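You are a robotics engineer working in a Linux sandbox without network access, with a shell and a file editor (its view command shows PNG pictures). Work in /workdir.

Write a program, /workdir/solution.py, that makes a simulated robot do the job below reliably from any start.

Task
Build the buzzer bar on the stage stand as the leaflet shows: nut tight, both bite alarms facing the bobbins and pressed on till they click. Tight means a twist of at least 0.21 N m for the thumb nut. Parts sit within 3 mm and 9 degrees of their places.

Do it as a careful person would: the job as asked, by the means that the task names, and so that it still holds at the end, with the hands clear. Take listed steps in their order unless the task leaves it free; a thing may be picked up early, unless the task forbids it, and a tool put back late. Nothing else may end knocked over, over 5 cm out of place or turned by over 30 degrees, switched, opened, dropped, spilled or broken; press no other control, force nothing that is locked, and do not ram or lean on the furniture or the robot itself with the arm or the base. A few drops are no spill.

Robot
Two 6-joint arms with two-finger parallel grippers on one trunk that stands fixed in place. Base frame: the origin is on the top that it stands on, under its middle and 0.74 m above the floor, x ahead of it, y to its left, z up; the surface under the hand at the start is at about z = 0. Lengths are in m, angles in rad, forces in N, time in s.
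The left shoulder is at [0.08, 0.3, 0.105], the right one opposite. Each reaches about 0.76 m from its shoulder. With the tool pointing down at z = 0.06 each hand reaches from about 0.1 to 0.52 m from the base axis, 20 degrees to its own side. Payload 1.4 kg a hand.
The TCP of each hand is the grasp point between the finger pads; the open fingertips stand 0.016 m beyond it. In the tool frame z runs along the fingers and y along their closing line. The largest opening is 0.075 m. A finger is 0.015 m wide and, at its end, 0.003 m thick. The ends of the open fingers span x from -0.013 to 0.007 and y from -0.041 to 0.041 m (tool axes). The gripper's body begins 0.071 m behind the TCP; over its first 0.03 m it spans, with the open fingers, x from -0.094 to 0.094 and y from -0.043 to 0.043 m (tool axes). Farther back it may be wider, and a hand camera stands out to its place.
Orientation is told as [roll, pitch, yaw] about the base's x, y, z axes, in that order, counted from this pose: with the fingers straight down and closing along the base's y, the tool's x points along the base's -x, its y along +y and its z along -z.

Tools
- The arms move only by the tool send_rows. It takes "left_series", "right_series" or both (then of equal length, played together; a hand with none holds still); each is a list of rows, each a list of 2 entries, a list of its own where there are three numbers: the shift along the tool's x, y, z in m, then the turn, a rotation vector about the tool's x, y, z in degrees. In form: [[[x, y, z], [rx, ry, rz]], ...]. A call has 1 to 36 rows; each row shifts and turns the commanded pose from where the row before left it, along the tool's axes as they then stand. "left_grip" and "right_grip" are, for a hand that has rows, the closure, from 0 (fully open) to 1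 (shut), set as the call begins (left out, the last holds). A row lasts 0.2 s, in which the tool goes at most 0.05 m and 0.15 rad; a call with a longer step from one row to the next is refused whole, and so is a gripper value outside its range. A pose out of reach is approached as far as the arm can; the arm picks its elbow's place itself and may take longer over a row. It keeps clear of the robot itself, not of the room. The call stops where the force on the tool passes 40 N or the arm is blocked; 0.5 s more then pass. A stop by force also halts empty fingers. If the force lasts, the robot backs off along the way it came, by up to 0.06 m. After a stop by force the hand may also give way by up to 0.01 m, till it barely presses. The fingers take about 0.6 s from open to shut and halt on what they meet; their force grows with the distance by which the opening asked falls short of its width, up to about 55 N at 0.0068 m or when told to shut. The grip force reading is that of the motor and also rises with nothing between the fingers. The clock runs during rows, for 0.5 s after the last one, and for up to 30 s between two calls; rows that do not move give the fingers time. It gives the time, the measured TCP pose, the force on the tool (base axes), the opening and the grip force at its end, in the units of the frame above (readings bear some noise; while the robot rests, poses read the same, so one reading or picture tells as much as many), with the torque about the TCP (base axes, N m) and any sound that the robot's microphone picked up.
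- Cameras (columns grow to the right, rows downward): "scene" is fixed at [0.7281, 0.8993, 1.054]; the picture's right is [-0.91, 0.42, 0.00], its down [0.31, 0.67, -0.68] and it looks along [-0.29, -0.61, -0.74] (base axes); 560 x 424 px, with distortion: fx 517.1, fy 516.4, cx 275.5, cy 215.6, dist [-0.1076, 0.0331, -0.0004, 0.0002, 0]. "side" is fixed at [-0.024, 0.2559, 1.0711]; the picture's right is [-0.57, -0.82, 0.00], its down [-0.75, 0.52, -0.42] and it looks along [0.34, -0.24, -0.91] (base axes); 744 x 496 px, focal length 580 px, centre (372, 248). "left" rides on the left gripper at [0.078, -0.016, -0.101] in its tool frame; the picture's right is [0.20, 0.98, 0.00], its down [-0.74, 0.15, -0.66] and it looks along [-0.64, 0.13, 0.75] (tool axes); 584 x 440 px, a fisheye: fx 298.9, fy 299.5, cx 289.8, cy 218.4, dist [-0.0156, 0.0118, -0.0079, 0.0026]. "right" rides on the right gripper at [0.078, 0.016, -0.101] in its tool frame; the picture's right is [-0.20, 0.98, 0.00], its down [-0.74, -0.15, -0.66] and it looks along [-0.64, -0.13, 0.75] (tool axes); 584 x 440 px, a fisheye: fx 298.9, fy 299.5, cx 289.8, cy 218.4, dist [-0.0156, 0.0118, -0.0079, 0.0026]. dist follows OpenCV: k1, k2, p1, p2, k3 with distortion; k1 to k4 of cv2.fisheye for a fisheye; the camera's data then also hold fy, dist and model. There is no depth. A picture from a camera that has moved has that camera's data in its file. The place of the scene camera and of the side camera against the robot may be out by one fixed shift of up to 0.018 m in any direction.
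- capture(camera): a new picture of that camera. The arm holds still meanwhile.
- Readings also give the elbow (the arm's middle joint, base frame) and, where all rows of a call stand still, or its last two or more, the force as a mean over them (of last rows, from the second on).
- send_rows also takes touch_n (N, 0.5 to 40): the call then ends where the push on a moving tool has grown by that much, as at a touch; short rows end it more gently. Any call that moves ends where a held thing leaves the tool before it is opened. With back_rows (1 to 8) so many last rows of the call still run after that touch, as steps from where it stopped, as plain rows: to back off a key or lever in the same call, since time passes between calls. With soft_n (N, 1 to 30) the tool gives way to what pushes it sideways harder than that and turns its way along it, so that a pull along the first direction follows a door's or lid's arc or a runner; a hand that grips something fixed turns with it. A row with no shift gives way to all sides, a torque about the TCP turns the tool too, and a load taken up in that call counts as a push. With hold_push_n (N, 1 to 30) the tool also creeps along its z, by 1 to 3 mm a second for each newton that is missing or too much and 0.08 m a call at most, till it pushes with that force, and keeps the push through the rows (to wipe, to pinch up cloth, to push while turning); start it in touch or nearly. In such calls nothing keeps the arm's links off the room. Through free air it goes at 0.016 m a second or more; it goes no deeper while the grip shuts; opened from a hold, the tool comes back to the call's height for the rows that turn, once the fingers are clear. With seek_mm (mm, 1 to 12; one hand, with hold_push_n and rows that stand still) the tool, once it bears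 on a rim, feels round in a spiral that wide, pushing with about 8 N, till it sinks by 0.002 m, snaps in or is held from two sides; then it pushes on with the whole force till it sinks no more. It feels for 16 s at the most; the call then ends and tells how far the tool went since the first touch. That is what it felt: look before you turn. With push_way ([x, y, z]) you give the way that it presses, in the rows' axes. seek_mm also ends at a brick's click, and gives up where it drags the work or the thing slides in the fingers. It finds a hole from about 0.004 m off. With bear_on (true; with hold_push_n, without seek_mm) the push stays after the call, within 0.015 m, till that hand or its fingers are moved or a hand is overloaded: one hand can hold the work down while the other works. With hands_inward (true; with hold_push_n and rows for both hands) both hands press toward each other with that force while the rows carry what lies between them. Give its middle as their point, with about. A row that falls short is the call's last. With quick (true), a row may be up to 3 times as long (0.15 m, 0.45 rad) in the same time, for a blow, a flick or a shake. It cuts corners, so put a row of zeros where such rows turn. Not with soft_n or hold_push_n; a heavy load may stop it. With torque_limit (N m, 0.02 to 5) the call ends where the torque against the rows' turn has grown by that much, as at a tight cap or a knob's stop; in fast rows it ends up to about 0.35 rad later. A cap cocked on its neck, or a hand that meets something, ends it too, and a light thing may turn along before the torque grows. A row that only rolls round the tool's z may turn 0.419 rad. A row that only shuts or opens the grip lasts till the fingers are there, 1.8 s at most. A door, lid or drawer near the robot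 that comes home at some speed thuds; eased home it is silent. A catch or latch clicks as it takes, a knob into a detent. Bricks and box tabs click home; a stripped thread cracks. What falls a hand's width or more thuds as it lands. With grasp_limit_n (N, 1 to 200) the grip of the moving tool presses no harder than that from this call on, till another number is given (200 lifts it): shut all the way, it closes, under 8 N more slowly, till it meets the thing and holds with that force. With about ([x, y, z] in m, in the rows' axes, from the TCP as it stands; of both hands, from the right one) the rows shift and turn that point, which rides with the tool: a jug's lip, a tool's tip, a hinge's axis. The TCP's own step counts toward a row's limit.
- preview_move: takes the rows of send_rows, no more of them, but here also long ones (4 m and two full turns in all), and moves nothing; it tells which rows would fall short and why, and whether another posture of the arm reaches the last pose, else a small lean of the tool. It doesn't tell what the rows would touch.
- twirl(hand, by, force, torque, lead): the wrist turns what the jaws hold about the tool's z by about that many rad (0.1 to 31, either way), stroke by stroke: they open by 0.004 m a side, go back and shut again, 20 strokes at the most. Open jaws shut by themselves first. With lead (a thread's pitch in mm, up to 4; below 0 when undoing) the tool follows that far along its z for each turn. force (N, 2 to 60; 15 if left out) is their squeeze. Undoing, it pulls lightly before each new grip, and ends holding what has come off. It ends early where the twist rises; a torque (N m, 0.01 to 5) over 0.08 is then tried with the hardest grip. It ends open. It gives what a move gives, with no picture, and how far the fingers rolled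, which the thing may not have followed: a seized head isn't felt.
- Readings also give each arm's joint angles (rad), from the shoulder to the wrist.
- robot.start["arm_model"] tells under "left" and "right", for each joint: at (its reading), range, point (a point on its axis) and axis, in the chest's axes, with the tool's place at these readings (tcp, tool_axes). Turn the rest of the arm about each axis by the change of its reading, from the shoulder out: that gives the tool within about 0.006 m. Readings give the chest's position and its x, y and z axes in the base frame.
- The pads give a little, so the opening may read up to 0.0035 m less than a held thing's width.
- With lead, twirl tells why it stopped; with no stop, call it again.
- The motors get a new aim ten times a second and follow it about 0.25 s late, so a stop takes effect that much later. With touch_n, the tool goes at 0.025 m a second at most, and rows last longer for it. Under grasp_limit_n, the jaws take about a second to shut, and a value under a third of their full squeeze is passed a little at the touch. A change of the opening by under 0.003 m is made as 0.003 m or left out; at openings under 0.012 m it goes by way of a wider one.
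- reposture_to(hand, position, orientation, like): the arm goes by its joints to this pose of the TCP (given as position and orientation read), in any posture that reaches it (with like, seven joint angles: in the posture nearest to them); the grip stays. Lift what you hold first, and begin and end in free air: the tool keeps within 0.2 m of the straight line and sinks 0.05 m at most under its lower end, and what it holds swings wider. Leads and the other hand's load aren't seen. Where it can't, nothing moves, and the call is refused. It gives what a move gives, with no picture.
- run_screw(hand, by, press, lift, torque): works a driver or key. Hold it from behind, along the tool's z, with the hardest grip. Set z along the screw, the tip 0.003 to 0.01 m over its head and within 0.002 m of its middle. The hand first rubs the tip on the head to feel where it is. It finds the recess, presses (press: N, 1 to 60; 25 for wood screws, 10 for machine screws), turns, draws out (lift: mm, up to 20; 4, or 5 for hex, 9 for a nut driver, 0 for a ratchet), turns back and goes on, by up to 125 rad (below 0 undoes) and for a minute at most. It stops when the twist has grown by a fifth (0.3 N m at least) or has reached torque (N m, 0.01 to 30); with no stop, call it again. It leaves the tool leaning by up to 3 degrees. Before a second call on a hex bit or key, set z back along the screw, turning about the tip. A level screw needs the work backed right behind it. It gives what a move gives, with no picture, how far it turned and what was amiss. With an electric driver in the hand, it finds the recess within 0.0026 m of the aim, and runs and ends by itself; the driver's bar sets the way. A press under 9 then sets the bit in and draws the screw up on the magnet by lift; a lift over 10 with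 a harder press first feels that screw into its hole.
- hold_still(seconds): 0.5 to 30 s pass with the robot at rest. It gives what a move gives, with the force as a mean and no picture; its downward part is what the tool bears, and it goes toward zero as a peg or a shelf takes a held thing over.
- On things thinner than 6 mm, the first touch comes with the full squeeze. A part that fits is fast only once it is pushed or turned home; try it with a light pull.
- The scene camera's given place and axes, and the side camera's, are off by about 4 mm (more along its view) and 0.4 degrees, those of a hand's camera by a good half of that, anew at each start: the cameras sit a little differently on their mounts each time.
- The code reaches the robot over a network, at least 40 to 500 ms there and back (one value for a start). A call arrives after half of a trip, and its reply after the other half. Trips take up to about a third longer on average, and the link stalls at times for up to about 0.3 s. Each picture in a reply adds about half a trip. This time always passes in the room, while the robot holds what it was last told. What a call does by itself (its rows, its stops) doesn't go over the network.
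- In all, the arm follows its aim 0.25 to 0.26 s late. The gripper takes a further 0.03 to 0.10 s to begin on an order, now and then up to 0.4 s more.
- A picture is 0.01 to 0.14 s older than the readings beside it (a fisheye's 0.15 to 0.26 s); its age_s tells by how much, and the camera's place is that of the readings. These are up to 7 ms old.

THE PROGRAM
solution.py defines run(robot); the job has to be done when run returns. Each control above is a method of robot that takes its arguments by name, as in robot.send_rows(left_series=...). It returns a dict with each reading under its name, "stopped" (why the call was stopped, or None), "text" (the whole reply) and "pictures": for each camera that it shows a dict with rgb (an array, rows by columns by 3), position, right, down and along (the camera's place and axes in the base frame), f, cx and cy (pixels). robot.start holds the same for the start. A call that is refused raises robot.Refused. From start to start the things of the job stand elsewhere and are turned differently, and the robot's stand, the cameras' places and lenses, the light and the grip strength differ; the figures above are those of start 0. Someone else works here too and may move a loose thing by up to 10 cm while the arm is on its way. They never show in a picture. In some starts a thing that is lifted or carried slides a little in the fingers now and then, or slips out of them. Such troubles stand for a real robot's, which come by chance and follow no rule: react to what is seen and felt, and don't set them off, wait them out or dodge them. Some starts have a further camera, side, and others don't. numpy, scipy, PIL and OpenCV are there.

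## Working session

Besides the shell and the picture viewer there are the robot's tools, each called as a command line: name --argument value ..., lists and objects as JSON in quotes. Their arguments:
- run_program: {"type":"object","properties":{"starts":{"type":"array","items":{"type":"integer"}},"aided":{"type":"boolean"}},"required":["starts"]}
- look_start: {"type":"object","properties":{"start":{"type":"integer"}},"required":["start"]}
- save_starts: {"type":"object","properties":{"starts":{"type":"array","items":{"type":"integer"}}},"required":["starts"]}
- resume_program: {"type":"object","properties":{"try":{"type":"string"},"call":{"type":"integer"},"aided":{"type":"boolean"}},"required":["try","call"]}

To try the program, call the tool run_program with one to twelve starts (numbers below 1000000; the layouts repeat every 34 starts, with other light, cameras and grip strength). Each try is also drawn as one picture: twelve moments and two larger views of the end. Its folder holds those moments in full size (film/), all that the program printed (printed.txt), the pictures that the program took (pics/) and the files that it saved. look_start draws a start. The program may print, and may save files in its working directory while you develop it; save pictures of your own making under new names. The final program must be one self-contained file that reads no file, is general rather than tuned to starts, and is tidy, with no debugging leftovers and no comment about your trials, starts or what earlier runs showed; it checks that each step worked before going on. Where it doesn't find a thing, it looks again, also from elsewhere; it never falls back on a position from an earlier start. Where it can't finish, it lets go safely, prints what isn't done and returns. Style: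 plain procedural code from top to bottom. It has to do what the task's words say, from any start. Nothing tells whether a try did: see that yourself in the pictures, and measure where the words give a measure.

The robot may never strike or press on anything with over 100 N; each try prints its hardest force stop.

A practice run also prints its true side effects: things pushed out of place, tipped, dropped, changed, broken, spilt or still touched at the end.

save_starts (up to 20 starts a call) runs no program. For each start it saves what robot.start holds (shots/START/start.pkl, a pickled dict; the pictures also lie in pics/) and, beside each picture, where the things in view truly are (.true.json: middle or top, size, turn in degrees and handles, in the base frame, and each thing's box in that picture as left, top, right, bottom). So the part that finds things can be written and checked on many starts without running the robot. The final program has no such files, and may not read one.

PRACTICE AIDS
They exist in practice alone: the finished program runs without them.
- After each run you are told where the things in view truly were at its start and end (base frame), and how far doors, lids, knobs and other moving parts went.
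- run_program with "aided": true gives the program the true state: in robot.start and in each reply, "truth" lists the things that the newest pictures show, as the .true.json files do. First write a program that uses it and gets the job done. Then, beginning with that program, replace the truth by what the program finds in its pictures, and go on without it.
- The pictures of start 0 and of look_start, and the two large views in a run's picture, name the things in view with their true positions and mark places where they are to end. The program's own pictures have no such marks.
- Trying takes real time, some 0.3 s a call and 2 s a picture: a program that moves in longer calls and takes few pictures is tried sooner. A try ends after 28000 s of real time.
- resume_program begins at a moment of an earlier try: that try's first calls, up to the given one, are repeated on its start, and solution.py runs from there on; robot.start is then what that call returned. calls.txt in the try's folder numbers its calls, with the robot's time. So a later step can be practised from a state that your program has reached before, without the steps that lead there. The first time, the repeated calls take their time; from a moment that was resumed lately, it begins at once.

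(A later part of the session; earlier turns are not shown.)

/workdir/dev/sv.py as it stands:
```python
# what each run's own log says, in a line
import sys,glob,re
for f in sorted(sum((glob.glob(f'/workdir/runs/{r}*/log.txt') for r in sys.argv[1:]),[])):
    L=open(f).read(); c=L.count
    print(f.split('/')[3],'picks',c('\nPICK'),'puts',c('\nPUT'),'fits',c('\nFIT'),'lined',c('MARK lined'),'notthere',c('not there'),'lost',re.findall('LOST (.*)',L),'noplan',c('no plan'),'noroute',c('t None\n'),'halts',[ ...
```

run_program --starts '[110,111,112,113,114,115,116,117,118,119,121,122]'

```text
start 110: the program ran to its end; ended at 222 s after 100 calls; force stops 0; side effects: none; picture: runs/020_start110/film.png
truly, at the start (base frame, m): buzzer bar middle [0.405, 0.05, 0.022], turned -128.0 degrees; bobbin arm middle [0.177, 0.355, 0.014], turned -149.0 degrees; snag ears middle [0.39, 0.246, 0.06], turned 175.0 degrees; red bobbin middle [0.379, 0.141, 0.014], turned -77.0 degrees; bobbin arm middle [0.148, 0.196, 0.014], turned -73.0 degrees; snag ears middle [0.08, 0.1, 0.06], turned -83.0 degrees; blue bobbin middle [0.231, -0.079, 0.014], turned -132.0 degrees; thumb nut middle [0.29, -0.073, 0.006], turned -29.0 degrees; red bite alarm middle [0.323, 0.402, 0.016], turned 22.0 degrees; blue bite alarm middle [0.219, 0.075, 0.024], turned -162.0 degrees; peg block middle [0.481, 0.283, 0.012], turned -135.0 degrees; leaflet middle [0.513, -0.105, 0.133], turned -139.0 degrees; peg block middle [0.071, -0.127, 0.012], turned -135.0 degrees
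truly, at the end (base frame, m): buzzer bar middle [0.405, 0.05, 0.022], turned -128.0 degrees; bobbin arm middle [0.177, 0.355, 0.014], turned -149.0 degrees; snag ears middle [0.39, 0.246, 0.06], turned 175.0 degrees; red bobbin middle [0.379, 0.141, 0.014], turned -77.0 degrees; bobbin arm middle [0.148, 0.196, 0.014], turned -73.0 degrees; snag ears middle [0.08, 0.1, 0.06], turned -83.0 degrees; blue bobbin middle [0.231, -0.079, 0.014], turned -132.0 degrees; thumb nut middle [0.29, -0.073, 0.006], turned -29.0 degrees; red bite alarm middle [0.323, 0.402, 0.016], turned 22.0 degrees; blue bite alarm middle [0.219, 0.075, 0.024], turned -162.0 degrees; peg block middle [0.071, -0.127, 0.012], turned -135.0 degrees; leaflet middle [0.494, -0.104, 0.133], turned -142.0 degrees; peg block middle [0.481, 0.283, 0.012], turned -135.0 degrees
Not done: the whole set; not found: leaflet

start 111: the program ran to its end; ended at 892 s after 340 calls; force stops 0; side effects: none; picture: runs/020_start111/film.png
truly, at the start (base frame, m): buzzer bar middle [0.324, 0.161, 0.022], turned -45.0 degrees; bobbin arm middle [0.457, 0.174, 0.014], turned 69.0 degrees; snag ears middle [0.679, 0.161, 0.06], turned -126.0 degrees; red bobbin middle [0.267, 0.07, 0.014], turned 42.0 degrees; bobbin arm middle [0.115, -0.095, 0.014], turned 9.0 degrees; snag ears middle [0.243, -0.127, 0.06], turned 77.0 degrees; blue bobbin middle [0.139, 0.182, 0.014], turned -157.0 degrees; thumb nut middle [0.47, 0.071, 0.006], turned -150.0 degrees; red bite alarm middle [0.568, 0.085, 0.016], turned 172.0 degrees; blue bite alarm middle [0.187, 0.034, 0.016], turned 97.0 degrees; peg block middle [0.141, -0.198, 0.012], turned -135.0 degrees; leaflet middle [0.508, -0.237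, 0.133], turned -143.0 degrees; peg block middle [0.552, 0.212, 0.012], turned -135.0 degrees
truly, at the end (base frame, m): buzzer bar middle [0.321, 0.032, 0.084], turned -135.0 degrees; bobbin arm middle [0.351, 0.122, 0.089], turned -135.0 degrees; snag ears middle [0.679, 0.161, 0.06], turned -126.0 degrees; red bobbin middle [0.267, 0.07, 0.014], turned 42.0 degrees; bobbin arm middle [0.229, -0.04, 0.009], turned -176.0 degrees; snag ears middle [0.243, -0.127, 0.06], turned 77.0 degrees; blue bobbin middle [0.139, 0.182, 0.014], turned -157.0 degrees; thumb nut middle [0.332, 0.021, 0.082], turned -151.0 degrees; red bite alarm middle [0.286, 0.299, 0.044], turned 175.0 degrees; blue bite alarm middle [0.378, 0.389, 0.044], turned 30.0 degrees; peg block middle [0.141, -0.198, 0.012], turned -135.0 degrees; leaflet middle [0.508, -0.237, 0.133], turned -143.0 degrees; peg block middle [0.552, 0.212, 0.012], turned -135.0 degrees
Not done: arm; ears; ears; red alarm; blue alarm; red bobbin; blue bobbin

start 112: the program ran to its end; ended at 974 s after 549 calls; force stops 0; side effects: none; picture: runs/020_start112/film.png
truly, at the start (base frame, m): buzzer bar middle [0.552, 0.04, 0.022], turned -154.0 degrees; bobbin arm middle [0.48, 0.144, 0.014], turned -161.0 degrees; snag ears middle [0.498, 0.327, 0.06], turned -157.0 degrees; red bobbin middle [0.369, 0.154, 0.014], turned 162.0 degrees; bobbin arm middle [0.271, 0.018, 0.014], turned -91.0 degrees; snag ears middle [0.224, 0.14, 0.06], turned 62.0 degrees; blue bobbin middle [0.43, -0.1, 0.014], turned 51.0 degrees; thumb nut middle [0.326, 0.236, 0.006], turned -161.0 degrees; red bite alarm middle [0.374, 0.331, 0.016], turned 42.0 degrees; blue bite alarm middle [0.29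, -0.224, 0.016], turned 97.0 degrees; peg block middle [0.314, -0.161, 0.012], turned -98.0 degrees; peg block middle [0.622, 0.283, 0.012], turned -135.0 degrees; leaflet middle [0.681, -0.097, 0.133], turned -137.0 degrees
truly, at the end (base frame, m): buzzer bar middle [0.393, 0.103, 0.084], turned -135.0 degrees; bobbin arm middle [0.424, 0.193, 0.09], turned -136.0 degrees; snag ears middle [0.448, 0.168, 0.145], turned -136.0 degrees; red bobbin middle [0.403, 0.214, 0.096], turned 146.0 degrees; bobbin arm middle [0.302, 0.073, 0.09], turned -134.0 degrees; snag ears middle [0.328, 0.048, 0.145], turned -135.0 degrees; blue bobbin middle [0.28, 0.094, 0.096], turned -21.0 degrees; thumb nut middle [0.403, 0.092, 0.082], turned -168.0 degrees; red bite alarm middle [0.441, 0.175, 0.136], turned -136.0 degrees; blue bite alarm middle [0.32, 0.055, 0.136], turned -136.0 degrees; peg block middle [0.313, -0.157, 0.012], turned -99.0 degrees
The buzzer bar is built.

start 113: the program ran to its end; ended at 921 s after 472 calls; force stops 0; side effects: none; picture: runs/020_start113/film.png
truly, at the start (base frame, m): buzzer bar middle [0.218, -0.062, 0.022], turned 1.0 degrees; bobbin arm middle [0.312, 0.386, 0.014], turned 34.0 degrees; snag ears middle [0.455, 0.073, 0.06], turned 0.0 degrees; red bobbin middle [0.251, 0.002, 0.014], turned 86.0 degrees; bobbin arm middle [0.632, -0.17, 0.014], turned -172.0 degrees; snag ears middle [0.482, -0.38, 0.06], turned -119.0 degrees; blue bobbin middle [0.138, 0.09, 0.014], turned 88.0 degrees; thumb nut middle [0.399, -0.107, 0.006], turned 64.0 degrees; red bite alarm middle [0.437, 0.207, 0.016], turned 31.0 degrees; blue bite alarm middle [0.179, -0.202, 0.016], turned 173.0 degrees; peg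 block middle [0.39, 0.29, 0.012], turned -90.0 degrees; peg block middle [0.39, -0.29, 0.012], turned -90.0 degrees; leaflet middle [0.664, 0.133, 0.133], turned -77.0 degrees
truly, at the end (base frame, m): buzzer bar middle [0.355, 0.0, 0.084], turned -90.0 degrees; bobbin arm middle [0.312, 0.085, 0.089], turned -90.0 degrees; snag ears middle [0.189, 0.009, 0.06], turned 11.0 degrees; red bobbin middle [0.111, 0.009, 0.014], turned 69.0 degrees; bobbin arm middle [0.632, -0.17, 0.014], turned -172.0 degrees; snag ears middle [0.482, -0.38, 0.06], turned -119.0 degrees; blue bobbin middle [0.138, 0.09, 0.014], turned 88.0 degrees; thumb nut middle [0.37, 0.0, 0.082], turned -60.0 degrees; red bite alarm middle [0.191, 0.166, 0.016], turned -26.0 degrees; blue bite alarm middle [0.179, -0.202, 0.016], turned 173.0 degrees; peg block middle [0.39, 0.29, 0.012], turned -90.0 degrees; peg block middle [0.39, -0.29, 0.012], turned -90.0 degrees
Not done: arm; ears; ears; red alarm; blue alarm; red bobbin; blue bobbin

start 114: the program ran to its end; ended at 1242 s after 592 calls; force stops 0; side effects: bz alarm blue is still touched; picture: runs/020_start114/film.png
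truly, at the start (base frame, m): buzzer bar middle [0.46, -0.116, 0.022], turned 104.0 degrees; bobbin arm middle [0.309, -0.038, 0.014], turned -46.0 degrees; snag ears middle [0.27, 0.097, 0.06], turned 177.0 degrees; red bobbin middle [0.232, -0.255, 0.014], turned -158.0 degrees; bobbin arm middle [0.269, -0.145, 0.014], turned 77.0 degrees; snag ears middle [0.516, -0.421, 0.06], turned -54.0 degrees; blue bobbin middle [0.238, -0.016, 0.014], turned -90.0 degrees; thumb nut middle [0.407, -0.356, 0.006], turned -4.0 degrees; red bite alarm middle [0.404, 0.207, 0.016], turned -7.0 degrees; blue bite alarm middle [0.328, -0.36, 0.017], turned -44.0 degrees; peg block middle [0.268, -0.39, 0.012], turned -71.0 degrees; peg block middle [0.408, 0.121, 0.012], turned -98.0 degrees; leaflet middle [0.688, 0.012, 0.133], turned -81.0 degrees
truly, at the end (base frame, m): buzzer bar middle [0.355, -0.1, 0.084], turned -89.0 degrees; bobbin arm middle [0.311, -0.017, 0.09], turned -89.0 degrees; snag ears middle [0.348, -0.015, 0.144], turned -88.0 degrees; red bobbin middle [0.232, -0.255, 0.014], turned -158.0 degrees; bobbin arm middle [0.315, -0.186, 0.09], turned -89.0 degrees; snag ears middle [0.356, -0.186, 0.144], turned -89.0 degrees; blue bobbin middle [0.238, -0.016, 0.014], turned -90.0 degrees; thumb nut middle [0.37, -0.1, 0.082], turned 13.0 degrees; red bite alarm middle [0.336, -0.016, 0.136], turned -87.0 degrees; blue bite alarm middle [0.345, -0.187, 0.165], turned -90.0 degrees; peg block middle [0.268, -0.388, 0.012], turned -71.0 degrees; peg block middle [0.408, 0.121, 0.012], turned -98.0 degrees; leaflet middle [0.688, 0.012, 0.133], turned -81.0 degrees
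Not done: blue alarm; red bobbin; blue bobbin

start 115: the program ran to its end; ended at 1026 s after 477 calls; force stops 0; side effects: none; picture: runs/020_start115/film.png
truly, at the start (base frame, m): buzzer bar middle [0.266, 0.034, 0.022], turned -58.0 degrees; bobbin arm middle [0.459, -0.036, 0.014], turned 178.0 degrees; snag ears middle [0.13, 0.112, 0.06], turned -144.0 degrees; red bobbin middle [0.42, 0.197, 0.014], turned 163.0 degrees; bobbin arm middle [0.351, -0.125, 0.014], turned 69.0 degrees; snag ears middle [0.23, -0.114, 0.06], turned 136.0 degrees; blue bobbin middle [0.402, -0.35, 0.014], turned 78.0 degrees; thumb nut middle [0.478, -0.196, 0.006], turned 168.0 degrees; red bite alarm middle [0.266, 0.322, 0.016], turned 46.0 degrees; blue bite alarm middle [0.47, -0.351, 0.022], turned 53.0 degrees; peg block middle [0.39, 0.29, 0.012], turned -90.0 degrees; peg block middle [0.475, -0.299, 0.012], turned -117.0 degrees; leaflet middle [0.669, 0.04, 0.133], turned -91.0 degrees
truly, at the end (base frame, m): buzzer bar middle [0.355, 0.0, 0.084], turned -91.0 degrees; bobbin arm middle [0.314, 0.086, 0.09], turned -91.0 degrees; snag ears middle [0.35, 0.085, 0.145], turned -91.0 degrees; red bobbin middle [0.283, 0.087, 0.096], turned -70.0 degrees; bobbin arm middle [0.312, -0.084, 0.09], turned -91.0 degrees; snag ears middle [0.347, -0.085, 0.145], turned -91.0 degrees; blue bobbin middle [0.281, -0.084, 0.096], turned 50.0 degrees; thumb nut middle [0.37, 0.0, 0.082], turned 153.0 degrees; red bite alarm middle [0.339, 0.086, 0.136], turned -90.0 degrees; blue bite alarm middle [0.336, -0.084, 0.136], turned -91.0 degrees; peg block middle [0.39, 0.29, 0.012], turned -90.0 degrees; peg block middle [0.475, -0.299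, 0.012], turned -117.0 degrees
The buzzer bar is built.

start 116: the program ran to its end; ended at 1096 s after 575 calls; force stops 0; side effects: none; picture: runs/020_start116/film.png
truly, at the start (base frame, m): buzzer bar middle [0.314, 0.251, 0.022], turned -135.0 degrees; bobbin arm middle [0.49, 0.377, 0.014], turned -80.0 degrees; snag ears middle [0.623, 0.166, 0.06], turned 143.0 degrees; red bobbin middle [0.459, 0.239, 0.014], turned 52.0 degrees; bobbin arm middle [0.511, 0.115, 0.014], turned -155.0 degrees; snag ears middle [0.121, -0.023, 0.06], turned -5.0 degrees; blue bobbin middle [0.356, 0.386, 0.014], turned -177.0 degrees; thumb nut middle [0.36, -0.021, 0.006], turned 82.0 degrees; red bite alarm middle [0.576, 0.267, 0.016], turned -156.0 degrees; blue bite alarm middle [0.245, 0.284, 0.016], turned -54.0 degrees; peg block middle [0.212, -0.057, 0.012], turned -135.0 degrees; peg block middle [0.622, 0.354, 0.012], turned -135.0 degrees; leaflet middle [0.562, -0.126, 0.133], turned -138.0 degrees
truly, at the end (base frame, m): buzzer bar middle [0.392, 0.173, 0.084], turned -135.0 degrees; bobbin arm middle [0.423, 0.263, 0.09], turned -136.0 degrees; snag ears middle [0.449, 0.237, 0.145], turned -135.0 degrees; red bobbin middle [0.402, 0.285, 0.096], turned -153.0 degrees; bobbin arm middle [0.301, 0.142, 0.09], turned -132.0 degrees; snag ears middle [0.328, 0.118, 0.145], turned -132.0 degrees; blue bobbin middle [0.278, 0.163, 0.096], turned 149.0 degrees; thumb nut middle [0.403, 0.163, 0.082], turned 77.0 degrees; red bite alarm middle [0.441, 0.245, 0.136], turned -135.0 degrees; blue bite alarm middle [0.32, 0.126, 0.136], turned -135.0 degrees; peg block middle [0.212, -0.057, 0.012], turned -135.0 degrees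; leaflet middle [0.562, -0.126, 0.133], turned -138.0 degrees
The buzzer bar is built.

start 117: the program ran to its end; ended at 934 s after 498 calls; force stops 0; side effects: none; picture: runs/020_start117/film.png
truly, at the start (base frame, m): buzzer bar middle [0.275, 0.237, 0.022], turned 14.0 degrees; bobbin arm middle [0.467, 0.313, 0.014], turned -122.0 degrees; snag ears middle [0.52, 0.361, 0.06], turned 77.0 degrees; red bobbin middle [0.415, 0.007, 0.014], turned 174.0 degrees; bobbin arm middle [0.492, 0.03, 0.014], turned 92.0 degrees; snag ears middle [0.386, -0.07, 0.06], turned -97.0 degrees; blue bobbin middle [0.073, -0.077, 0.014], turned 56.0 degrees; thumb nut middle [0.632, 0.14, 0.006], turned -70.0 degrees; red bite alarm middle [0.476, 0.153, 0.016], turned 175.0 degrees; blue bite alarm middle [0.366, 0.138, 0.018], turned -159.0 degrees; peg block middle [0.622, 0.283, 0.012], turned -135.0 degrees; peg block middle [0.212, -0.127, 0.012], turned -135.0 degrees; leaflet middle [0.641, -0.118, 0.133], turned -124.0 degrees
truly, at the end (base frame, m): buzzer bar middle [0.392, 0.103, 0.084], turned -135.0 degrees; bobbin arm middle [0.422, 0.193, 0.09], turned -135.0 degrees; snag ears middle [0.446, 0.168, 0.145], turned -135.0 degrees; red bobbin middle [0.4, 0.214, 0.096], turned 43.0 degrees; bobbin arm middle [0.302, 0.072, 0.09], turned -134.0 degrees; snag ears middle [0.327, 0.048, 0.145], turned -135.0 degrees; blue bobbin middle [0.279, 0.094, 0.096], turned -111.0 degrees; thumb nut middle [0.403, 0.092, 0.082], turned -71.0 degrees; red bite alarm middle [0.44, 0.175, 0.136], turned -135.0 degrees; blue bite alarm middle [0.32, 0.055, 0.136], turned -135.0 degrees; peg block middle [0.212, -0.127, 0.012],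 turned -135.0 degrees
The buzzer bar is built.

start 118: the program ran to its end; ended at 956 s after 505 calls; force stops 0; side effects: none; picture: runs/020_start118/film.png
truly, at the start (base frame, m): buzzer bar middle [0.127, 0.109, 0.022], turned -100.0 degrees; bobbin arm middle [0.494, -0.008, 0.014], turned -69.0 degrees; snag ears middle [0.529, 0.316, 0.06], turned -142.0 degrees; red bobbin middle [0.388, -0.103, 0.014], turned 171.0 degrees; bobbin arm middle [0.331, 0.106, 0.014], turned 131.0 degrees; snag ears middle [0.042, -0.163, 0.06], turned 114.0 degrees; blue bobbin middle [0.264, -0.023, 0.014], turned -8.0 degrees; thumb nut middle [0.122, -0.072, 0.006], turned -108.0 degrees; red bite alarm middle [0.445, 0.111, 0.016], turned 53.0 degrees; blue bite alarm middle [0.284, -0.114, 0.016], turned -4.0 degrees; peg block middle [0.177, -0.163, 0.012], turned -135.0 degrees; peg block middle [0.587, 0.247, 0.012], turned -135.0 degrees; leaflet middle [0.611, -0.175, 0.133], turned -132.0 degrees
truly, at the end (base frame, m): buzzer bar middle [0.357, 0.067, 0.084], turned -136.0 degrees; bobbin arm middle [0.388, 0.157, 0.09], turned -135.0 degrees; snag ears middle [0.413, 0.132, 0.145], turned -135.0 degrees; red bobbin middle [0.366, 0.178, 0.096], turned 154.0 degrees; bobbin arm middle [0.266, 0.038, 0.09], turned -136.0 degrees; snag ears middle [0.292, 0.012, 0.145], turned -135.0 degrees; blue bobbin middle [0.245, 0.06, 0.096], turned 151.0 degrees; thumb nut middle [0.368, 0.057, 0.082], turned -70.0 degrees; red bite alarm middle [0.406, 0.139, 0.136], turned -136.0 degrees; blue bite alarm middle [0.284, 0.02, 0.136], turned -136.0 degrees; peg block middle [0.177, -0.163, 0.012], turned -135.0 degrees; leaflet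 middle [0.611, -0.175, 0.133], turned -132.0 degrees; peg block middle [0.587, 0.247, 0.012], turned -135.0 degrees
The buzzer bar is built.

start 119: the program ran to its end; ended at 1184 s after 594 calls; force stops 0; side effects: none; picture: runs/020_start119/film.png
truly, at the start (base frame, m): buzzer bar middle [0.381, 0.338, 0.022], turned -49.0 degrees; bobbin arm middle [0.442, 0.093, 0.014], turned -149.0 degrees; snag ears middle [0.507, 0.406, 0.06], turned -30.0 degrees; red bobbin middle [0.408, 0.193, 0.014], turned 137.0 degrees; bobbin arm middle [0.348, -0.024, 0.014], turned 57.0 degrees; snag ears middle [0.215, -0.002, 0.06], turned 179.0 degrees; blue bobbin middle [0.498, 0.04, 0.014], turned -50.0 degrees; thumb nut middle [0.482, -0.027, 0.006], turned 20.0 degrees; red bite alarm middle [0.268, 0.252, 0.016], turned -130.0 degrees; blue bite alarm middle [0.256, -0.099, 0.016], turned -148.0 degrees; leaflet middle [0.588, -0.192, 0.133], turned -133.0 degrees; peg block middle [0.587, 0.247, 0.012], turned -135.0 degrees; peg block middle [0.177, -0.163, 0.012], turned -135.0 degrees
truly, at the end (base frame, m): buzzer bar middle [0.356, 0.067, 0.084], turned -133.0 degrees; bobbin arm middle [0.384, 0.157, 0.09], turned -133.0 degrees; snag ears middle [0.41, 0.133, 0.145], turned -133.0 degrees; red bobbin middle [0.361, 0.178, 0.096], turned 140.0 degrees; bobbin arm middle [0.267, 0.034, 0.09], turned -133.0 degrees; snag ears middle [0.293, 0.009, 0.145], turned -133.0 degrees; blue bobbin middle [0.244, 0.055, 0.096], turned -113.0 degrees; thumb nut middle [0.368, 0.057, 0.082], turned -12.0 degrees; red bite alarm middle [0.402, 0.14, 0.136], turned -133.0 degrees; blue bite alarm middle [0.286, 0.017, 0.136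], turned -134.0 degrees; peg block middle [0.177, -0.163, 0.012], turned -135.0 degrees; leaflet middle [0.588, -0.192, 0.133], turned -133.0 degrees; peg block middle [0.587, 0.247, 0.012], turned -135.0 degrees
The buzzer bar is built.

start 121: the program ran to its end; ended at 1096 s after 541 calls; force stops 0; side effects: none; picture: runs/020_start121/film.png
truly, at the start (base frame, m): buzzer bar middle [0.237, 0.336, 0.022], turned -79.0 degrees; bobbin arm middle [0.419, 0.405, 0.014], turned -3.0 degrees; snag ears middle [0.467, 0.164, 0.06], turned -34.0 degrees; red bobbin middle [0.537, 0.491, 0.014], turned 90.0 degrees; bobbin arm middle [0.234, -0.129, 0.014], turned -81.0 degrees; snag ears middle [0.171, 0.038, 0.06], turned 39.0 degrees; blue bobbin middle [0.245, 0.149, 0.014], turned 127.0 degrees; thumb nut middle [0.254, 0.048, 0.006], turned 125.0 degrees; red bite alarm middle [0.486, 0.246, 0.016], turned -38.0 degrees; blue bite alarm middle [0.409, 0.055, 0.016], turned 118.0 degrees; peg block middle [0.552, 0.354, 0.012], turned -135.0 degrees; peg block middle [0.141, -0.057, 0.012], turned -135.0 degrees; leaflet middle [0.533, -0.087, 0.133], turned -136.0 degrees
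truly, at the end (base frame, m): buzzer bar middle [0.322, 0.173, 0.084], turned -135.0 degrees; bobbin arm middle [0.353, 0.263, 0.09], turned -136.0 degrees; snag ears middle [0.378, 0.238, 0.145], turned -136.0 degrees; red bobbin middle [0.331, 0.285, 0.096], turned 28.0 degrees; bobbin arm middle [0.231, 0.143, 0.09], turned -133.0 degrees; snag ears middle [0.256, 0.119, 0.145], turned -134.0 degrees; blue bobbin middle [0.209, 0.164, 0.096], turned -147.0 degrees; thumb nut middle [0.332, 0.163, 0.082], turned 110.0 degrees; red bite alarm middle [0.37, 0.245, 0.136], turned -136.0 degrees; blue bite alarm middle [0.249, 0.126, 0.136], turned -136.0 degrees; peg block middle [0.141, -0.057, 0.012], turned -135.0 degrees; leaflet middle [0.533, -0.087, 0.133], turned -136.0 degrees; peg block middle [0.552, 0.354, 0.012], turned -135.0 degrees
The buzzer bar is built.

start 122: the program ran to its end; ended at 1059 s after 537 calls; force stops 0; side effects: none; picture: runs/020_start122/film.png
truly, at the start (base frame, m): buzzer bar middle [0.275, 0.247, 0.022], turned 49.0 degrees; bobbin arm middle [0.505, 0.035, 0.014], turned -170.0 degrees; snag ears middle [0.511, 0.175, 0.06], turned -16.0 degrees; red bobbin middle [0.257, 0.136, 0.014], turned -143.0 degrees; bobbin arm middle [0.139, 0.022, 0.014], turned 30.0 degrees; snag ears middle [0.246, 0.015, 0.06], turned -147.0 degrees; blue bobbin middle [0.285, -0.067, 0.014], turned 76.0 degrees; thumb nut middle [0.422, -0.143, 0.006], turned -122.0 degrees; red bite alarm middle [0.562, 0.331, 0.016], turned 161.0 degrees; blue bite alarm middle [0.377, -0.035, 0.017], turned -24.0 degrees; leaflet middle [0.585, -0.19, 0.133], turned -134.0 degrees; peg block middle [0.587, 0.247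, 0.012], turned -135.0 degrees; peg block middle [0.177, -0.163, 0.012], turned -135.0 degrees
truly, at the end (base frame, m): buzzer bar middle [0.357, 0.068, 0.084], turned -136.0 degrees; bobbin arm middle [0.388, 0.157, 0.09], turned -135.0 degrees; snag ears middle [0.414, 0.132, 0.145], turned -135.0 degrees; red bobbin middle [0.367, 0.178, 0.096], turned -85.0 degrees; bobbin arm middle [0.267, 0.038, 0.09], turned -135.0 degrees; snag ears middle [0.291, 0.013, 0.145], turned -135.0 degrees; blue bobbin middle [0.245, 0.059, 0.096], turned 73.0 degrees; thumb nut middle [0.368, 0.057, 0.082], turned -137.0 degrees; red bite alarm middle [0.406, 0.139, 0.136], turned -136.0 degrees; blue bite alarm middle [0.285, 0.02, 0.136], turned -136.0 degrees; peg block middle [0.177, -0.163, 0.012], turned -135.0 degrees; leaflet middle [0.585, -0.19, 0.133], turned -134.0 degrees; peg block middle [0.587, 0.247, 0.012], turned -135.0 degrees
The buzzer bar is built.
```

```bash
cd /workdir && python3 dev/sv.py 020; cat src/i_find.py | sed -n 1,190p
```

```text
020_start110 picks 0 puts 0 fits 0 lined 0 notthere 0 lost [] noplan 0 noroute 0 halts [] wiggles 0 looks 49 ready [] twist 0 snaps 0
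020_start111 picks 8 puts 4 fits 4 lined 3 notthere 0 lost ['arm'] noplan 13 noroute 0 halts [] wiggles 0 looks 114 ready ['135.300'] twist 0.617 snaps 0
020_start112 picks 19 puts 7 fits 11 lined 11 notthere 1 lost [] noplan 0 noroute 0 halts [] wiggles 8 looks 150 ready ['96.800'] twist 0.444 snaps 2
020_start113 picks 7 puts 3 fits 3 lined 3 notthere 1 lost [] noplan 13 noroute 0 halts [] wiggles 0 looks 186 ready ['77.500'] twist 0.612 snaps 0
020_start114 picks 19 puts 22 fits 11 lined 10 notthere 1 lost ['red alarm'] noplan 0 noroute 1 halts ["None ['row 9 (row 9: the arm would meet "] wiggles 7 looks 166 ready ['78.700'] twist 0.529 snaps 1
020_start115 picks 15 puts 5 fits 10 lined 10 notthere 0 lost [] noplan 0 noroute 0 halts [] wiggles 0 looks 135 ready ['88.400'] twist 0.524 snaps 2
020_start116 picks 16 puts 6 fits 14 lined 14 notthere 0 lost [] noplan 0 noroute 0 halts [] wiggles 24 looks 158 ready ['82.600'] twist 0.522 snaps 2
020_start117 picks 16 puts 6 fits 10 lined 10 notthere 0 lost [] noplan 0 noroute 1 halts [] wiggles 0 looks 141 ready ['137.400'] twist 0.52 snaps 2
020_start118 picks 17 puts 5 fits 10 lined 10 notthere 1 lost [] noplan 0 noroute 0 halts ['None ["row 3 (row 3: the arm would meet '] wiggles 0 looks 139 ready ['148.400'] twist 0.525 snaps 2
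020_start119 picks 18 puts 5 fits 13 lined 12 notthere 1 lost ['bar'] noplan 1 noroute 0 halts [] wiggles 15 looks 165 ready ['94.100'] twist 0.494 snaps 2
020_start121 picks 20 puts 5 fits 11 lined 11 notthere 5 lost [] noplan 0 noroute 0 halts [] wiggles 0 looks 158 ready ['112.500'] twist 0.499 snaps 2
020_start122 picks 18 puts 8 fits 11 lined 10 notthere 0 lost [] noplan 0 noroute 1 halts [] wiggles 0 looks 152 ready ['92.900'] twist 0.451 snaps 2


# ---------------------------------------------------------------- finding things whose place is not known

BEARINGS = 16
ELEVATIONS = np.array([25, 42, 60, 80]) * DEG
INSIDE, AROUND = 44, 28


def likenesses(name, rest):
    """From each of many directions: points that show on a thing lying this way, points just round it, and their paints."""
    sort = KINDS[name]
    if ("likeness", rest) not in sort:
        shape, pose, rng, sets = sort["shape"], sort["rests"][rest], np.random.default_rng(0), []
        middle = carry(pose, [shape["centre"]])[0]
        grid = np.linspace(-1, 1, 64) * (1.1 * shape["size"] + 0.008)
        flat = np.stack(np.meshgrid(grid, grid), -1).reshape(-1, 2)
        for elevation, bearing in itertools.product(ELEVATIONS, np.arange(BEARINGS) * 2 * math.pi / BEARINGS):
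            axes = (rot_z(bearing) @ rot_y(-elevation))[:3, :3]
            eye = middle + axes[:, 0] * (0.3 + shape["size"])
            rays = unit(middle + flat @ axes[:, 1:].T - eye)
            depth, paint, _ = cast([(shape, pose)], eye, rays)
            away, (rows, columns) = distance_transform_edt(paint.reshape(64, 64) == 0, grid[1] - grid[0], return_indices=True)
            depth = depth.reshape(64, 64)[rows, columns].ravel()
            chance = (paint > 0) * np.bincount(paint)[paint] ** -0.5
            ring = np.flatnonzero(np.abs(away.ravel() - 0.003 - 0.06 * shape["size"]) < 0.035 * shape["size"] + 0.001)
            order = np.argsort(paint, kind="stable")
            chosen = order[np.searchsorted(np.cumsum(chance[order]) / chance.sum(), (np.arange(INSIDE) + 0.5) / INSIDE)]
            chosen = np.r_[chosen, rng.choice(ring, AROUND, replace=False)]
            sets.append(np.c_[eye + rays[chosen] * depth[chosen, None], paint[chosen]])
        sort["likeness", rest] = np.array(sets, np.float32)
    return sort["likeness", rest]


def likeness_for(sets, eye, places):
    """For a thing at each of some places (x, y, yaw), the set of points for the direction that it is seen from."""
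    toward = eye[:2] - places[:, :2]
    bearing = np.round((np.arctan2(toward[:, 1], toward[:, 0]) - places[:, 2]) * BEARINGS / (2 * math.pi)).astype(int)
    elevation = np.abs(np.arctan2(eye[2] - sets[..., 2].mean(), np.hypot(*toward.T))[:, None] - ELEVATIONS).argmin(1)
    return sets[elevation * BEARINGS + bearing % BEARINGS]


def rate_places(view, camera, sets, clues, places):
    points = likeness_for(sets, camera[:3, 3], places)
    poses = rot_z(places[:, 2])
    poses[:, :2, 3] = places[:, :2]
    pixels = project(view["picture"], carry((inv(camera) @ poses).astype(np.float32), points[..., :3]))
    columns, rows = np.moveaxis(np.clip(pixels + 0.5, 0, np.array(clues.shape[:0:-1]) - 1).astype(int), -1, 0)
    marks = clues[points[..., 3].astype(int), rows, columns]
    return 0.62 * marks[:, :INSIDE].mean(1) + 0.38 * marks[:, INSIDE:].mean(1)


def on_bench(places, name):
    reach = np.min([np.linalg.norm(places[:, :2] - arm_base(hand)[:2], axis=1) for hand in HANDS], axis=0)
    if name == "leaflet":
        facing = (unit([0.15, 0.1] - places[:, :2]) * np.c_[np.sin(places[:, 2]), -np.cos(places[:, 2])]).sum(1)
        return (reach < 0.8) & (places[:, 0] > 0.3) & (facing > 0.6)
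    return (reach < 0.72) & (places[:, 0] > -0.04) & (np.abs(places[:, 1]) < 0.72)


def candidates(world, view, clues, name, rest):
    """The most likely places (x, y, yaw) of a sort of thing in a picture, from random tries that are then refined."""
    rng, camera, sets, size = world["rng"], camera_of(view["arm"]), likenesses(name, rest), KINDS[name]["shape"]["size"]
    tries = []
    for paint in np.unique(sets[..., :INSIDE, 3]).astype(int):
        marked = cv2.blur(np.float32(clues[paint] > 0.5), (31, 31))
        rows, columns = np.nonzero((clues[paint] > 0.5) & view["bench"])
        if len(rows):
            chance = 1 / (marked[rows, columns] + 0.05) ** 1.5
            some = rng.choice(len(rows), min(6000 if name == "arm" else 1500, 40 * len(rows)), p=chance / chance.sum())
            ways = rays_of(view["picture"], np.c_[columns[some], rows[some]].astype(float)) @ camera[:3, :3].T
            points = sets[:, :INSIDE][sets[:, :INSIDE, 3] == paint]
            points, yaws = points[rng.integers(len(points), size=len(some))], rng.uniform(-math.pi, math.pi, len(some))
            hits = camera[:3, 3] + ways * ((points[:, 2] - camera[2, 3]) / np.minimum(ways[:, 2], -1e-3))[:, None]
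            tries.append(np.c_[hits[:, :2] - np.einsum("nij,nj->ni", rot_z(yaws)[:, :2, :2], points[:, :2]), yaws])
    places = np.vstack(tries + [np.zeros((0, 3))])
    for scale, keep in ((0.16, 24), (0.09, 12), (0.05, 6), (0.03, 4), (0, 4)):
        places = places[on_bench(places, name)]
        if not len(places):
            return []
        marks, best = rate_places(view, camera, sets, clues, places), []
        for k in np.argsort(-marks)[:300]:
            apart = np.linalg.norm(places[best, :2] - places[k, :2], axis=1) / size
            apart += np.abs(wrap(places[best, 2] - places[k, 2], 2 * math.pi / (1 if rest else KINDS[name]["turns"])))
            if len(best) < keep and (apart > 0.7).all():
                best.append(k)
        found = [(marks[k], places[k]) for k in best]
        jitter = rng.normal(size=(len(best), 50, 3)) * [scale * size, scale * size, 2 * scale]
        places = (places[best, None] + jitter * (np.arange(50) > 0)[:, None]).reshape(-1, 3)
    return found


def lay(world, thing, rest, place, twist, eye, spread):
    """Sets a thing on the table at a place (x, y, yaw). It shares the doubt of a frame, as seen from an eye."""
    pose = level(*place[:2], 0, place[2]) @ thing["rests"][rest]
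    foot = shift(*carry(pose, [thing["shape"]["centre"]])[0])
    slide = adjoint(inv(foot)) @ twist
    ray = foot[:3, 3] - eye
    slide[:3] -= np.outer(ray / ray[2], slide[2])
    slide[3:5] = 0
    lean = (3.5 * MM, 7 * DEG, 6 * DEG) if thing["fallen"] else (2.5 * MM, 6 * DEG, 3 * DEG) if rest else (0.2 * MM, 0.3 * DEG, 0.15 * DEG)
    put(world, thing, pose, np.array([spread, spread, *lean, 7 * DEG]), foot @ rot_z(place[2]), adjoint(foot) @ slide)


def twins(thing, poses):
    return poses[..., None, :, :] @ rot_z(np.arange(thing["turns"]) * 2 * math.pi / thing["turns"])


def rest_of(thing, pose):
    """The way of lying that a pose is nearest to, and the twin of the pose that lies so."""
    poses = twins(thing, pose)
    alike = poses[:, 2, :3] @ np.array([rest[2, :3] for rest in thing["rests"]]).T
    twin, rest = np.unravel_index(np.argmax(alike), alike.shape)
    return rest, poses[twin]


def ground(world, thing):
    """Tells the filter that a fallen thing lies flat on the table or, if it seems to be propped, only touches it."""
    (rest, pose), points = rest_of(thing, thing["pose"]), thing["shape"]["points"]
    feet = carry(pose, points[carry(thing["rests"][rest], points)[:, 2] < 0.001])
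    if np.abs(feet[:, 2]).max() > 0.0045:
        feet = carry(pose, points[[carry(pose, points)[:, 2].argmin()]])
    if feet[:, 2].min() < 0.0045:
        rows = np.array([[0, 0, 1, y, -x, 0] for x, y, _ in feet]) @ twist_of(world, thing)
        weight = 12 / MM ** 2 / len(feet)
        learn(world, rows, weight * np.eye(len(feet)), -weight * feet[:, 2])


def try_place(world, view, name, rest, place, propped):
    """Fits the model at a likely place, with the spare thing of the filter standing in for it."""
    probe = world["probe"]
    probe.update(KINDS[name], name=name, fallen=propped or rest >= KINDS[name]["usual"])
    lay(world, probe, rest, place, view["twist"], camera_of(view["arm"])[:3, 3], 0.002 + 0.06 * probe["shape"]["size"])
    return sight(world, view, probe)


def clues_left(world, view):
    """The evidence for each paint in the pixels that neither the robot nor a known thing accounts for."""
    camera = camera_of(view["arm"])
    taken = np.uint8(view["free"] < 1)
    for shape, pose in others_before(world, camera, None):
        for corners in carry(pose, shape["corners"]):
            if corners[:, 2].min() > 0:
                edges = (corners[:, None] + np.linspace(0, 1, 5)[:, None, None, None] * (corners - corners[:, None])).reshape(-1, 3)
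                cv2.fillConvexPoly(taken, cv2.convexHull(np.int32(project(view["picture"], edges))), 1)
    ways = pixel_rays(view["picture"], 4) @ camera[:3, :3].T
    ground = camera[:2, 3] + ways[..., :2] * (camera[2, 3] / np.maximum(-ways[..., 2:], 1e-3))
    near = np.uint8(np.linalg.norm(ground - [0.36, 0.05], axis=-1) < 0.7)
    view["bench"] = cv2.resize(near, taken.shape[::-1], interpolation=cv2.INTER_NEAREST) > 0
    return evidence(view) * (cv2.dilate(taken, np.ones((3, 3))) == 0)


def clarity(name, mark, fit):
    """Above zero for a fit that is good enough to tell a thing from scratch, a little below for one worth another look."""
    sort = KINDS[name]
    if fit is None or fit["seen"] < 0.45 or fit["length"] < 30:
        return -1.0
    if fit["colour"] < 0.2 and np.isin(sort["shape"]["paint"], (RED, BLUE)).any():
        return -1.0
    margin = fit["share"] - sort["clear"] + 0.3 * min(mark - 0.55, 0.2) + 0.3 * min(fit["agreement"] - 0.5, 0)
    return margin if fit["seen"] > 0.65 and fit["length"] > 45 else min(margin, -0.1)


def overlaps(world, shape, pose):
    bodies = [(thing["shape"], pose_of(world, thing)) for thing in world["things"] if thing["sure"]] + fixtures(world)
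    return gaps(shape, pose[None], hulls([(*body, 0.0) for body in bodies]))[0] < -0.008


def best_offer(world, view, clues, lost):
    """The way of lying and the place that show one of some lost things of a sort best in a picture, if any does.
    A thing that was known before, or is long in the finding, may have fallen over or be propped on another."""
    offers, name, sort = [], lost[0]["name"], lost[0]
    upset = world["leniency"] > 0 or any(thing["pose"] is not None for thing in lost)
    for rest in range(len(sort["rests"]) if upset else sort["usual"]):
        leanings = (False, True) if upset and rest < sort["usual"] else (False,)
        for (mark, place), propped in itertools.product(candidates(world, view, clues, name, rest), leanings):
            fit = try_place(world, view, name, rest, place, propped) if mark > 0.33 else None
            margin = clarity(name, mark, fit) - 0.06 * propped
            if margin > -0.14 and not overlaps(world, sort["shape"], camera_of(view["arm"]) @ fit["pose"]):
                clear = margin > -world["leniency"]
                rank = clear + mark + fit["share"] + 0.2 * fit["facing"] - 0.06 * (rest >= sort["steady"]) - 0.1 * propped
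                offers.append(dict(rank=rank, clear=clear, place=place, fit=fit, probe=dict(world["probe"]), cov=world["cov"].copy()))
    return max(offers, key=lambda offer: offer["rank"], default=None)


def discover(world, view):
    """Looks in a picture for the things whose place is unknown or in doubt, the large ones first."""
    probe, clues = world["probe"], None
    for name in KINDS:
        lost = [thing for thing in named(world, name) if not thing["sure"] and not thing["holder"]]
```

```bash
cd /workdir && cat src/i_find.py | sed -n 190,360p; cat src/h_track.py
```

```text
        lost = [thing for thing in named(world, name) if not thing["sure"] and not thing["holder"]]
        while lost:
            clues = clues_left(world, view) if clues is None else clues
            offer = best_offer(world, view, clues, lost)
            if offer is None:
                break
            lost.sort(key=lambda thing: 0.15 if thing["pose"] is None else np.linalg.norm(thing["pose"][:2, 3] - offer["place"][:2]))
            LOG("found" if offer["clear"] else "hint", name, offer["place"], offer["probe"]["pose"][2, :3], offer["rank"], offer["fit"])
            if not offer["clear"]:
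                lost[0]["hint"] = np.r_[offer["place"][:2], 0.015]
                break
            probe.update(offer["probe"])
            world["cov"] = offer["cov"]
            learn(world, *offer["fit"]["lesson"])
            thing, clues = lost.pop(0), None
            put(world, thing, probe["pose"], np.zeros(6), np.eye(4), twist_of(world, probe))
            thing.update(sights=worth_of(thing, offer["fit"]) - 0.7 * probe["fallen"], last=world["looks"],
                         fallen=probe["fallen"], hint=None, facing=offer["fit"]["facing"])


def worth_of(thing, fit):
    """How much a sight counts toward being certain of a thing."""
    return fit["seen"] * min(1.0, (max(0.28, 2 * thing["shape"]["size"]) / np.linalg.norm(fit["pose"][:3, 3])) ** 2)


def doubt(thing, amount):
    """Counts a look that failed to show a thing against it. One that was hardly ever seen is then given up."""
    thing["sights"] -= amount
    if thing["sights"] < -1.0:
        thing.update(sure=False, sights=0, pose=None if thing["name"] == "leaflet" else thing["pose"])


def merit_of(thing, fit):
    """About zero for a clear sight, far below where the thing is not there."""
    return fit["share"] - thing["clear"] + 0.15 * (min(fit["agreement"], 0.7) - 0.5) + min(fit["colour"], 0)


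def wider_sight(world, view, thing, fit):
    """A better fit than the given one, if giving the thing more play brings one; the filter then keeps that play."""
    cov, strained = world["cov"].copy(), np.linalg.norm(fit["step"]) > 4.5
    loosen(world, thing, *play_of(thing, 3.5))
    wider = sight(world, view, thing)
    if wider and merit_of(thing, wider) > max(merit_of(thing, fit) + (-0.01 if strained else 0.07), -0.2):
        LOG("   shifted", thing["name"], fit)
        return wider
    world["cov"] = cov
    return None


def follow_thing(world, view, thing, wary):
    """Checks a thing in a picture that should show it. A hand's camera learns nothing new from a load that sits as before.
    If it is wary, a wide search counts only where it ends in a clear sight of long edges; else it tells how wide (pixels)."""
    part, size = showing(world, view, thing)
    fit = sight(world, view, thing) if part > 0.15 and size > 12 else None
    if fit is None:
        return 0.0
    arm, known, wider, wide = view["arm"], thing["sure"] and thing["sights"] > 2, None, fit["scatter"] > 6
    if wary and wide and (fit["length"] < 12 * min(fit["scatter"], 22) or merit_of(thing, fit) < -0.04):
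        LOG("   unclear", thing["name"], thing["sure"], fit["scatter"], merit_of(thing, fit), fit)
        return fit["scatter"]
    fixed = known and thing["name"] in ("leaflet", "stand")
    if thing["sure"] and not fixed and part > 0.35:
        if arm["load"] is thing or merit_of(thing, fit) < -0.1 or np.linalg.norm(fit["step"]) > 4.5:
            wider = wider_sight(world, view, thing, fit)
    fit = wider or fit
    merit, least = merit_of(thing, fit), -0.03 if not thing["sure"] else -0.12 if wide else -0.33 if known else -0.2
    if merit > (least if part > 0.5 else least / 2) and (part > 0.25 or known):
        if wider or arm["load"] is not thing or not arm["studied"]:
            learn(world, *fit["lesson"])
        arm["studied"] = arm["studied"] or arm["load"] is thing
        thing.update(sure=True, sights=thing["sights"] + worth_of(thing, fit), last=world["looks"],
                     facing=min(thing["facing"] + fit["facing"], 2.0))
    elif part > 0.6 and fit["seen"] > 0.6 and fit["length"] > 40:
        thing["sure"] = bool(fixed or thing["holder"] or thing["seat"])
    elif thing["name"] == "leaflet" and not fixed and part > 0.3 and merit < -0.2:
        doubt(thing, 0.7)
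    LOG("   seen" if just_seen(world, thing) else "   vague", thing["name"], thing["sure"], part, size, merit, fit["scatter"], fit)
    return 0.0


def play_of(thing, scale):
    """How far, along and about which axes, a thing can shift where it is: in the fingers, on a post or on the table."""
    if thing["holder"]:
        return scale * np.r_[np.array([1.5, 0.2, 1.5]) * MM, np.array([0.6, 4, 0.6]) * DEG], shift(0, 0, 0.008)
    if thing["seat"]:
        return scale * np.r_[np.array([0.15, 0.15, 0.5]) * MM, np.array([0.7, 0.7, 1]) * DEG], thing["pose"]
    rise, lean = (1.0, 2.0) if thing["fallen"] else (0.05, 0.1)
    return scale * np.r_[np.array([1.5, 1.5, rise]) * MM, np.array([lean, lean, 3]) * DEG], shift(*thing["pose"][:3, 3])


def look(world, arm):
    """Takes a picture, checks all the things that it should show, and looks in it for those that are missing."""
    view = snap(world, arm)
    world["looks"] += 1
    LOG("look", world["looks"], arm["hand"])
    if arm["opening"] > OPEN - 0.001 and arm["checks"] < 5:
        check_fingers(world, view)
        arm["checks"] += 1
    known = sorted((thing for thing in world["things"] if thing["pose"] is not None), key=lambda thing: -thing["sights"])
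    unclear = [(follow_thing(world, view, thing, True), thing) for thing in known]
    if any(just_seen(world, thing) for thing in known) or all(scatter < 15 or not thing["sure"] for scatter, thing in unclear):
        for scatter, thing in unclear:
            if scatter:
                follow_thing(world, view, thing, False)
        discover(world, view)
    LOGVIEW(world, view)


def just_seen(world, thing):
    return thing["last"] == world["looks"]


def chances(world, missing):
    """For each cell of the table, how likely it is that one of the missing things lies there."""
    stand, leaflet = named(world, "stand")[0], named(world, "leaflet")[0]
    odds = 1.0 * (np.linalg.norm(CELLS[:, :2] - (stand["pose"][:2, 3] if stand["sure"] else [0.34, 0.06]), axis=1) < 0.45)
    if leaflet["sure"]:
        x, y, _ = carry(inv(leaflet["pose"]), CELLS).T
        across, depth = (0.48, 0.62) if stand["sure"] else (0.35, 0.5)
        x = x - (inv(leaflet["pose"]) @ stand["pose"])[0, 3] if stand["sure"] else x
        odds = np.maximum(0.3 * odds, np.exp(-(x / across) ** 4 - (y / depth) ** 8)) * ((y < -0.11) | ((y < 0) & (np.abs(x) > 0.22)))
    odds = odds * on_bench(CELLS, "stand")
    return sum(odds if thing["pose"] is None else
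               0.1 * odds + 3 * np.exp(-(np.linalg.norm(CELLS[:, :2] - thing["pose"][:2, 3], axis=1) / 0.12) ** 4) for thing in missing)


def survey(world, wanted, views):
    """Looks from place after place till the wanted things are found and each is seen well. Tells whether they are.
    The longer it takes, the less clear a sight has to be."""
    seen, arms = np.zeros(len(CELLS)), [arm for arm in world["arms"].values() if not arm["load"]]
    for count in range(0 if overdue(world) else views):
        missing = [thing for thing in wanted if not thing["sure"]]
        hinted = [thing for thing in missing if thing["hint"] is not None]
        vague = [thing for thing in wanted if thing["sure"] and thing["sights"] < 1.5 and thing["name"] != "leaflet"]
        unseen = [thing["name"] for thing in missing if thing["pose"] is None]
        distances = (0.27, 0.4) if (unseen and count < 9) or any(name in UNSEEN for name in unseen) else (0.2, 0.3)
        world["leniency"], checked = float(np.clip(0.005 * (count - 7), 0, 0.08)), []
        if hinted and count % 2 and (count > 4 or not unseen):
            arm = go_look(world, arms, np.array([thing["hint"] for thing in hinted]), lambda sharp: sharp ** 2, distances)
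            for thing in hinted:
                thing["hint"] = None
        elif missing and not (vague and count > 6 and count % 3 == 0):
            odds = chances(world, missing)
            arm = go_look(world, arms, CELLS, lambda sharp: np.maximum(sharp - seen, 0) * odds, distances)
        elif vague:
            middles = np.array([carry(thing["pose"], [thing["shape"]["centre"]])[0] for thing in vague])
            arm, checked = go_look(world, arms, middles, lambda sharp: sharp ** 2, np.maximum(distances, (0.22, 0.3))), vague
        else:
            break
        if arm:
            look(world, arm)
            camera = camera_of(arm)
            sharp = sharpness(world, arm, camera[None], CELLS, distances[0])[0] * unhidden(world, arm, camera, CELLS)
            seen = 0.95 * (seen + (1 - seen) * sharp)
        for thing in () if arm and any(just_seen(world, thing) for thing in checked) else checked:
            doubt(thing, 0.6)
    world["leniency"] = 0.0
    for thing in wanted:
        if thing["sure"] and thing["fallen"]:
            ground(world, thing)
    return all(thing["sure"] for thing in wanted)


# ---------------------------------------------------------------- keeping track of things that are known

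def others_before(world, camera, thing):
    return [(other["shape"], inv(camera) @ pose_of(world, other)) for other in world["things"]
            if other["sure"] and other is not thing]


def showing(world, view, thing):
    """Which share of a thing lies in the free part of a picture, and how large it looks (pixels)."""
    at = carry(inv(camera_of(view["arm"])) @ pose_of(world, thing), thing["shape"]["at"][::7])
    pixels = project(view["picture"], at)
    free = sample(view["free"], pixels) > np.linalg.norm(at, axis=1)
    return free.mean(), np.ptp(pixels[free], axis=0).max() if free.any() else 0.0


def measure(world, view, shape, pose, twist, others, slack):
    """Fits a model to a picture, as far from its pose as the filter allows, and prepares the filter's lesson."""
    camera = camera_of(view["arm"])
    local = inv(camera) @ pose
    rows = adjoint(inv(camera @ shift(*local[:3, 3]))) @ (twist - view["twist"])
    middle = carry(local, [shape["centre"]])[0]
    pixel = np.linalg.norm(middle) / view["picture"]["f"]
    blur = 0.35 * pixel / shape["size"]
    noise = np.diag([0.3 * pixel + slack[0]] * 3 + [blur + slack[1]] * 3) ** 2
    noise[:3, :3] += (blur ** 2 + slack[2] ** 2) * np.outer(middle, middle)
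    lever = adjoint(shift(*middle - local[:3, 3]))
    noise = lever @ noise @ lever.T
    root = root_of(rows @ world["cov"] @ rows.T + noise)
    fit = fit_model(view, shape, local, others, root, world["rng"])
    if fit:
        whiten = np.linalg.inv(root)
        soften = np.linalg.inv(3 * np.eye(6) + fit["facts"] @ whiten @ noise @ whiten.T)
        fit.update(lesson=(whiten @ rows, soften @ fit["facts"], soften @ fit["pull"]),
                   scatter=np.linalg.norm(pixel_slopes(view["picture"], local, [shape["centre"]])[1][0] @ root, 2))
    return fit


def sight(world, view, thing):
    others = others_before(world, camera_of(view["arm"]), thing)
    fit = measure(world, view, thing["shape"], pose_of(world, thing), twist_of(world, thing), others, thing["slack"])
    if fit:
        fit["agreement"], fit["colour"] = agreement(view, thing["shape"], fit["pose"], others)
        fit["facing"] = facing(view, fit["pose"], others) if "alarm" in thing["name"] else 0.0
    return fit


def check_fingers(world, view):
    """Learns how the camera sits on the hand, from where it sees the open fingers."""
    arm = view["arm"]
    whole = dict(view, free=np.full_like(view["free"], 9))
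    fit = measure(world, whole, OPEN_TIPS, tool_of(arm), arm_twist(world, arm, tool_of), [], (0.0, DEG, 0.0))
    if fit and fit["share"] > 0.4:
        learn(world, *fit["lesson"])
    return fit
```

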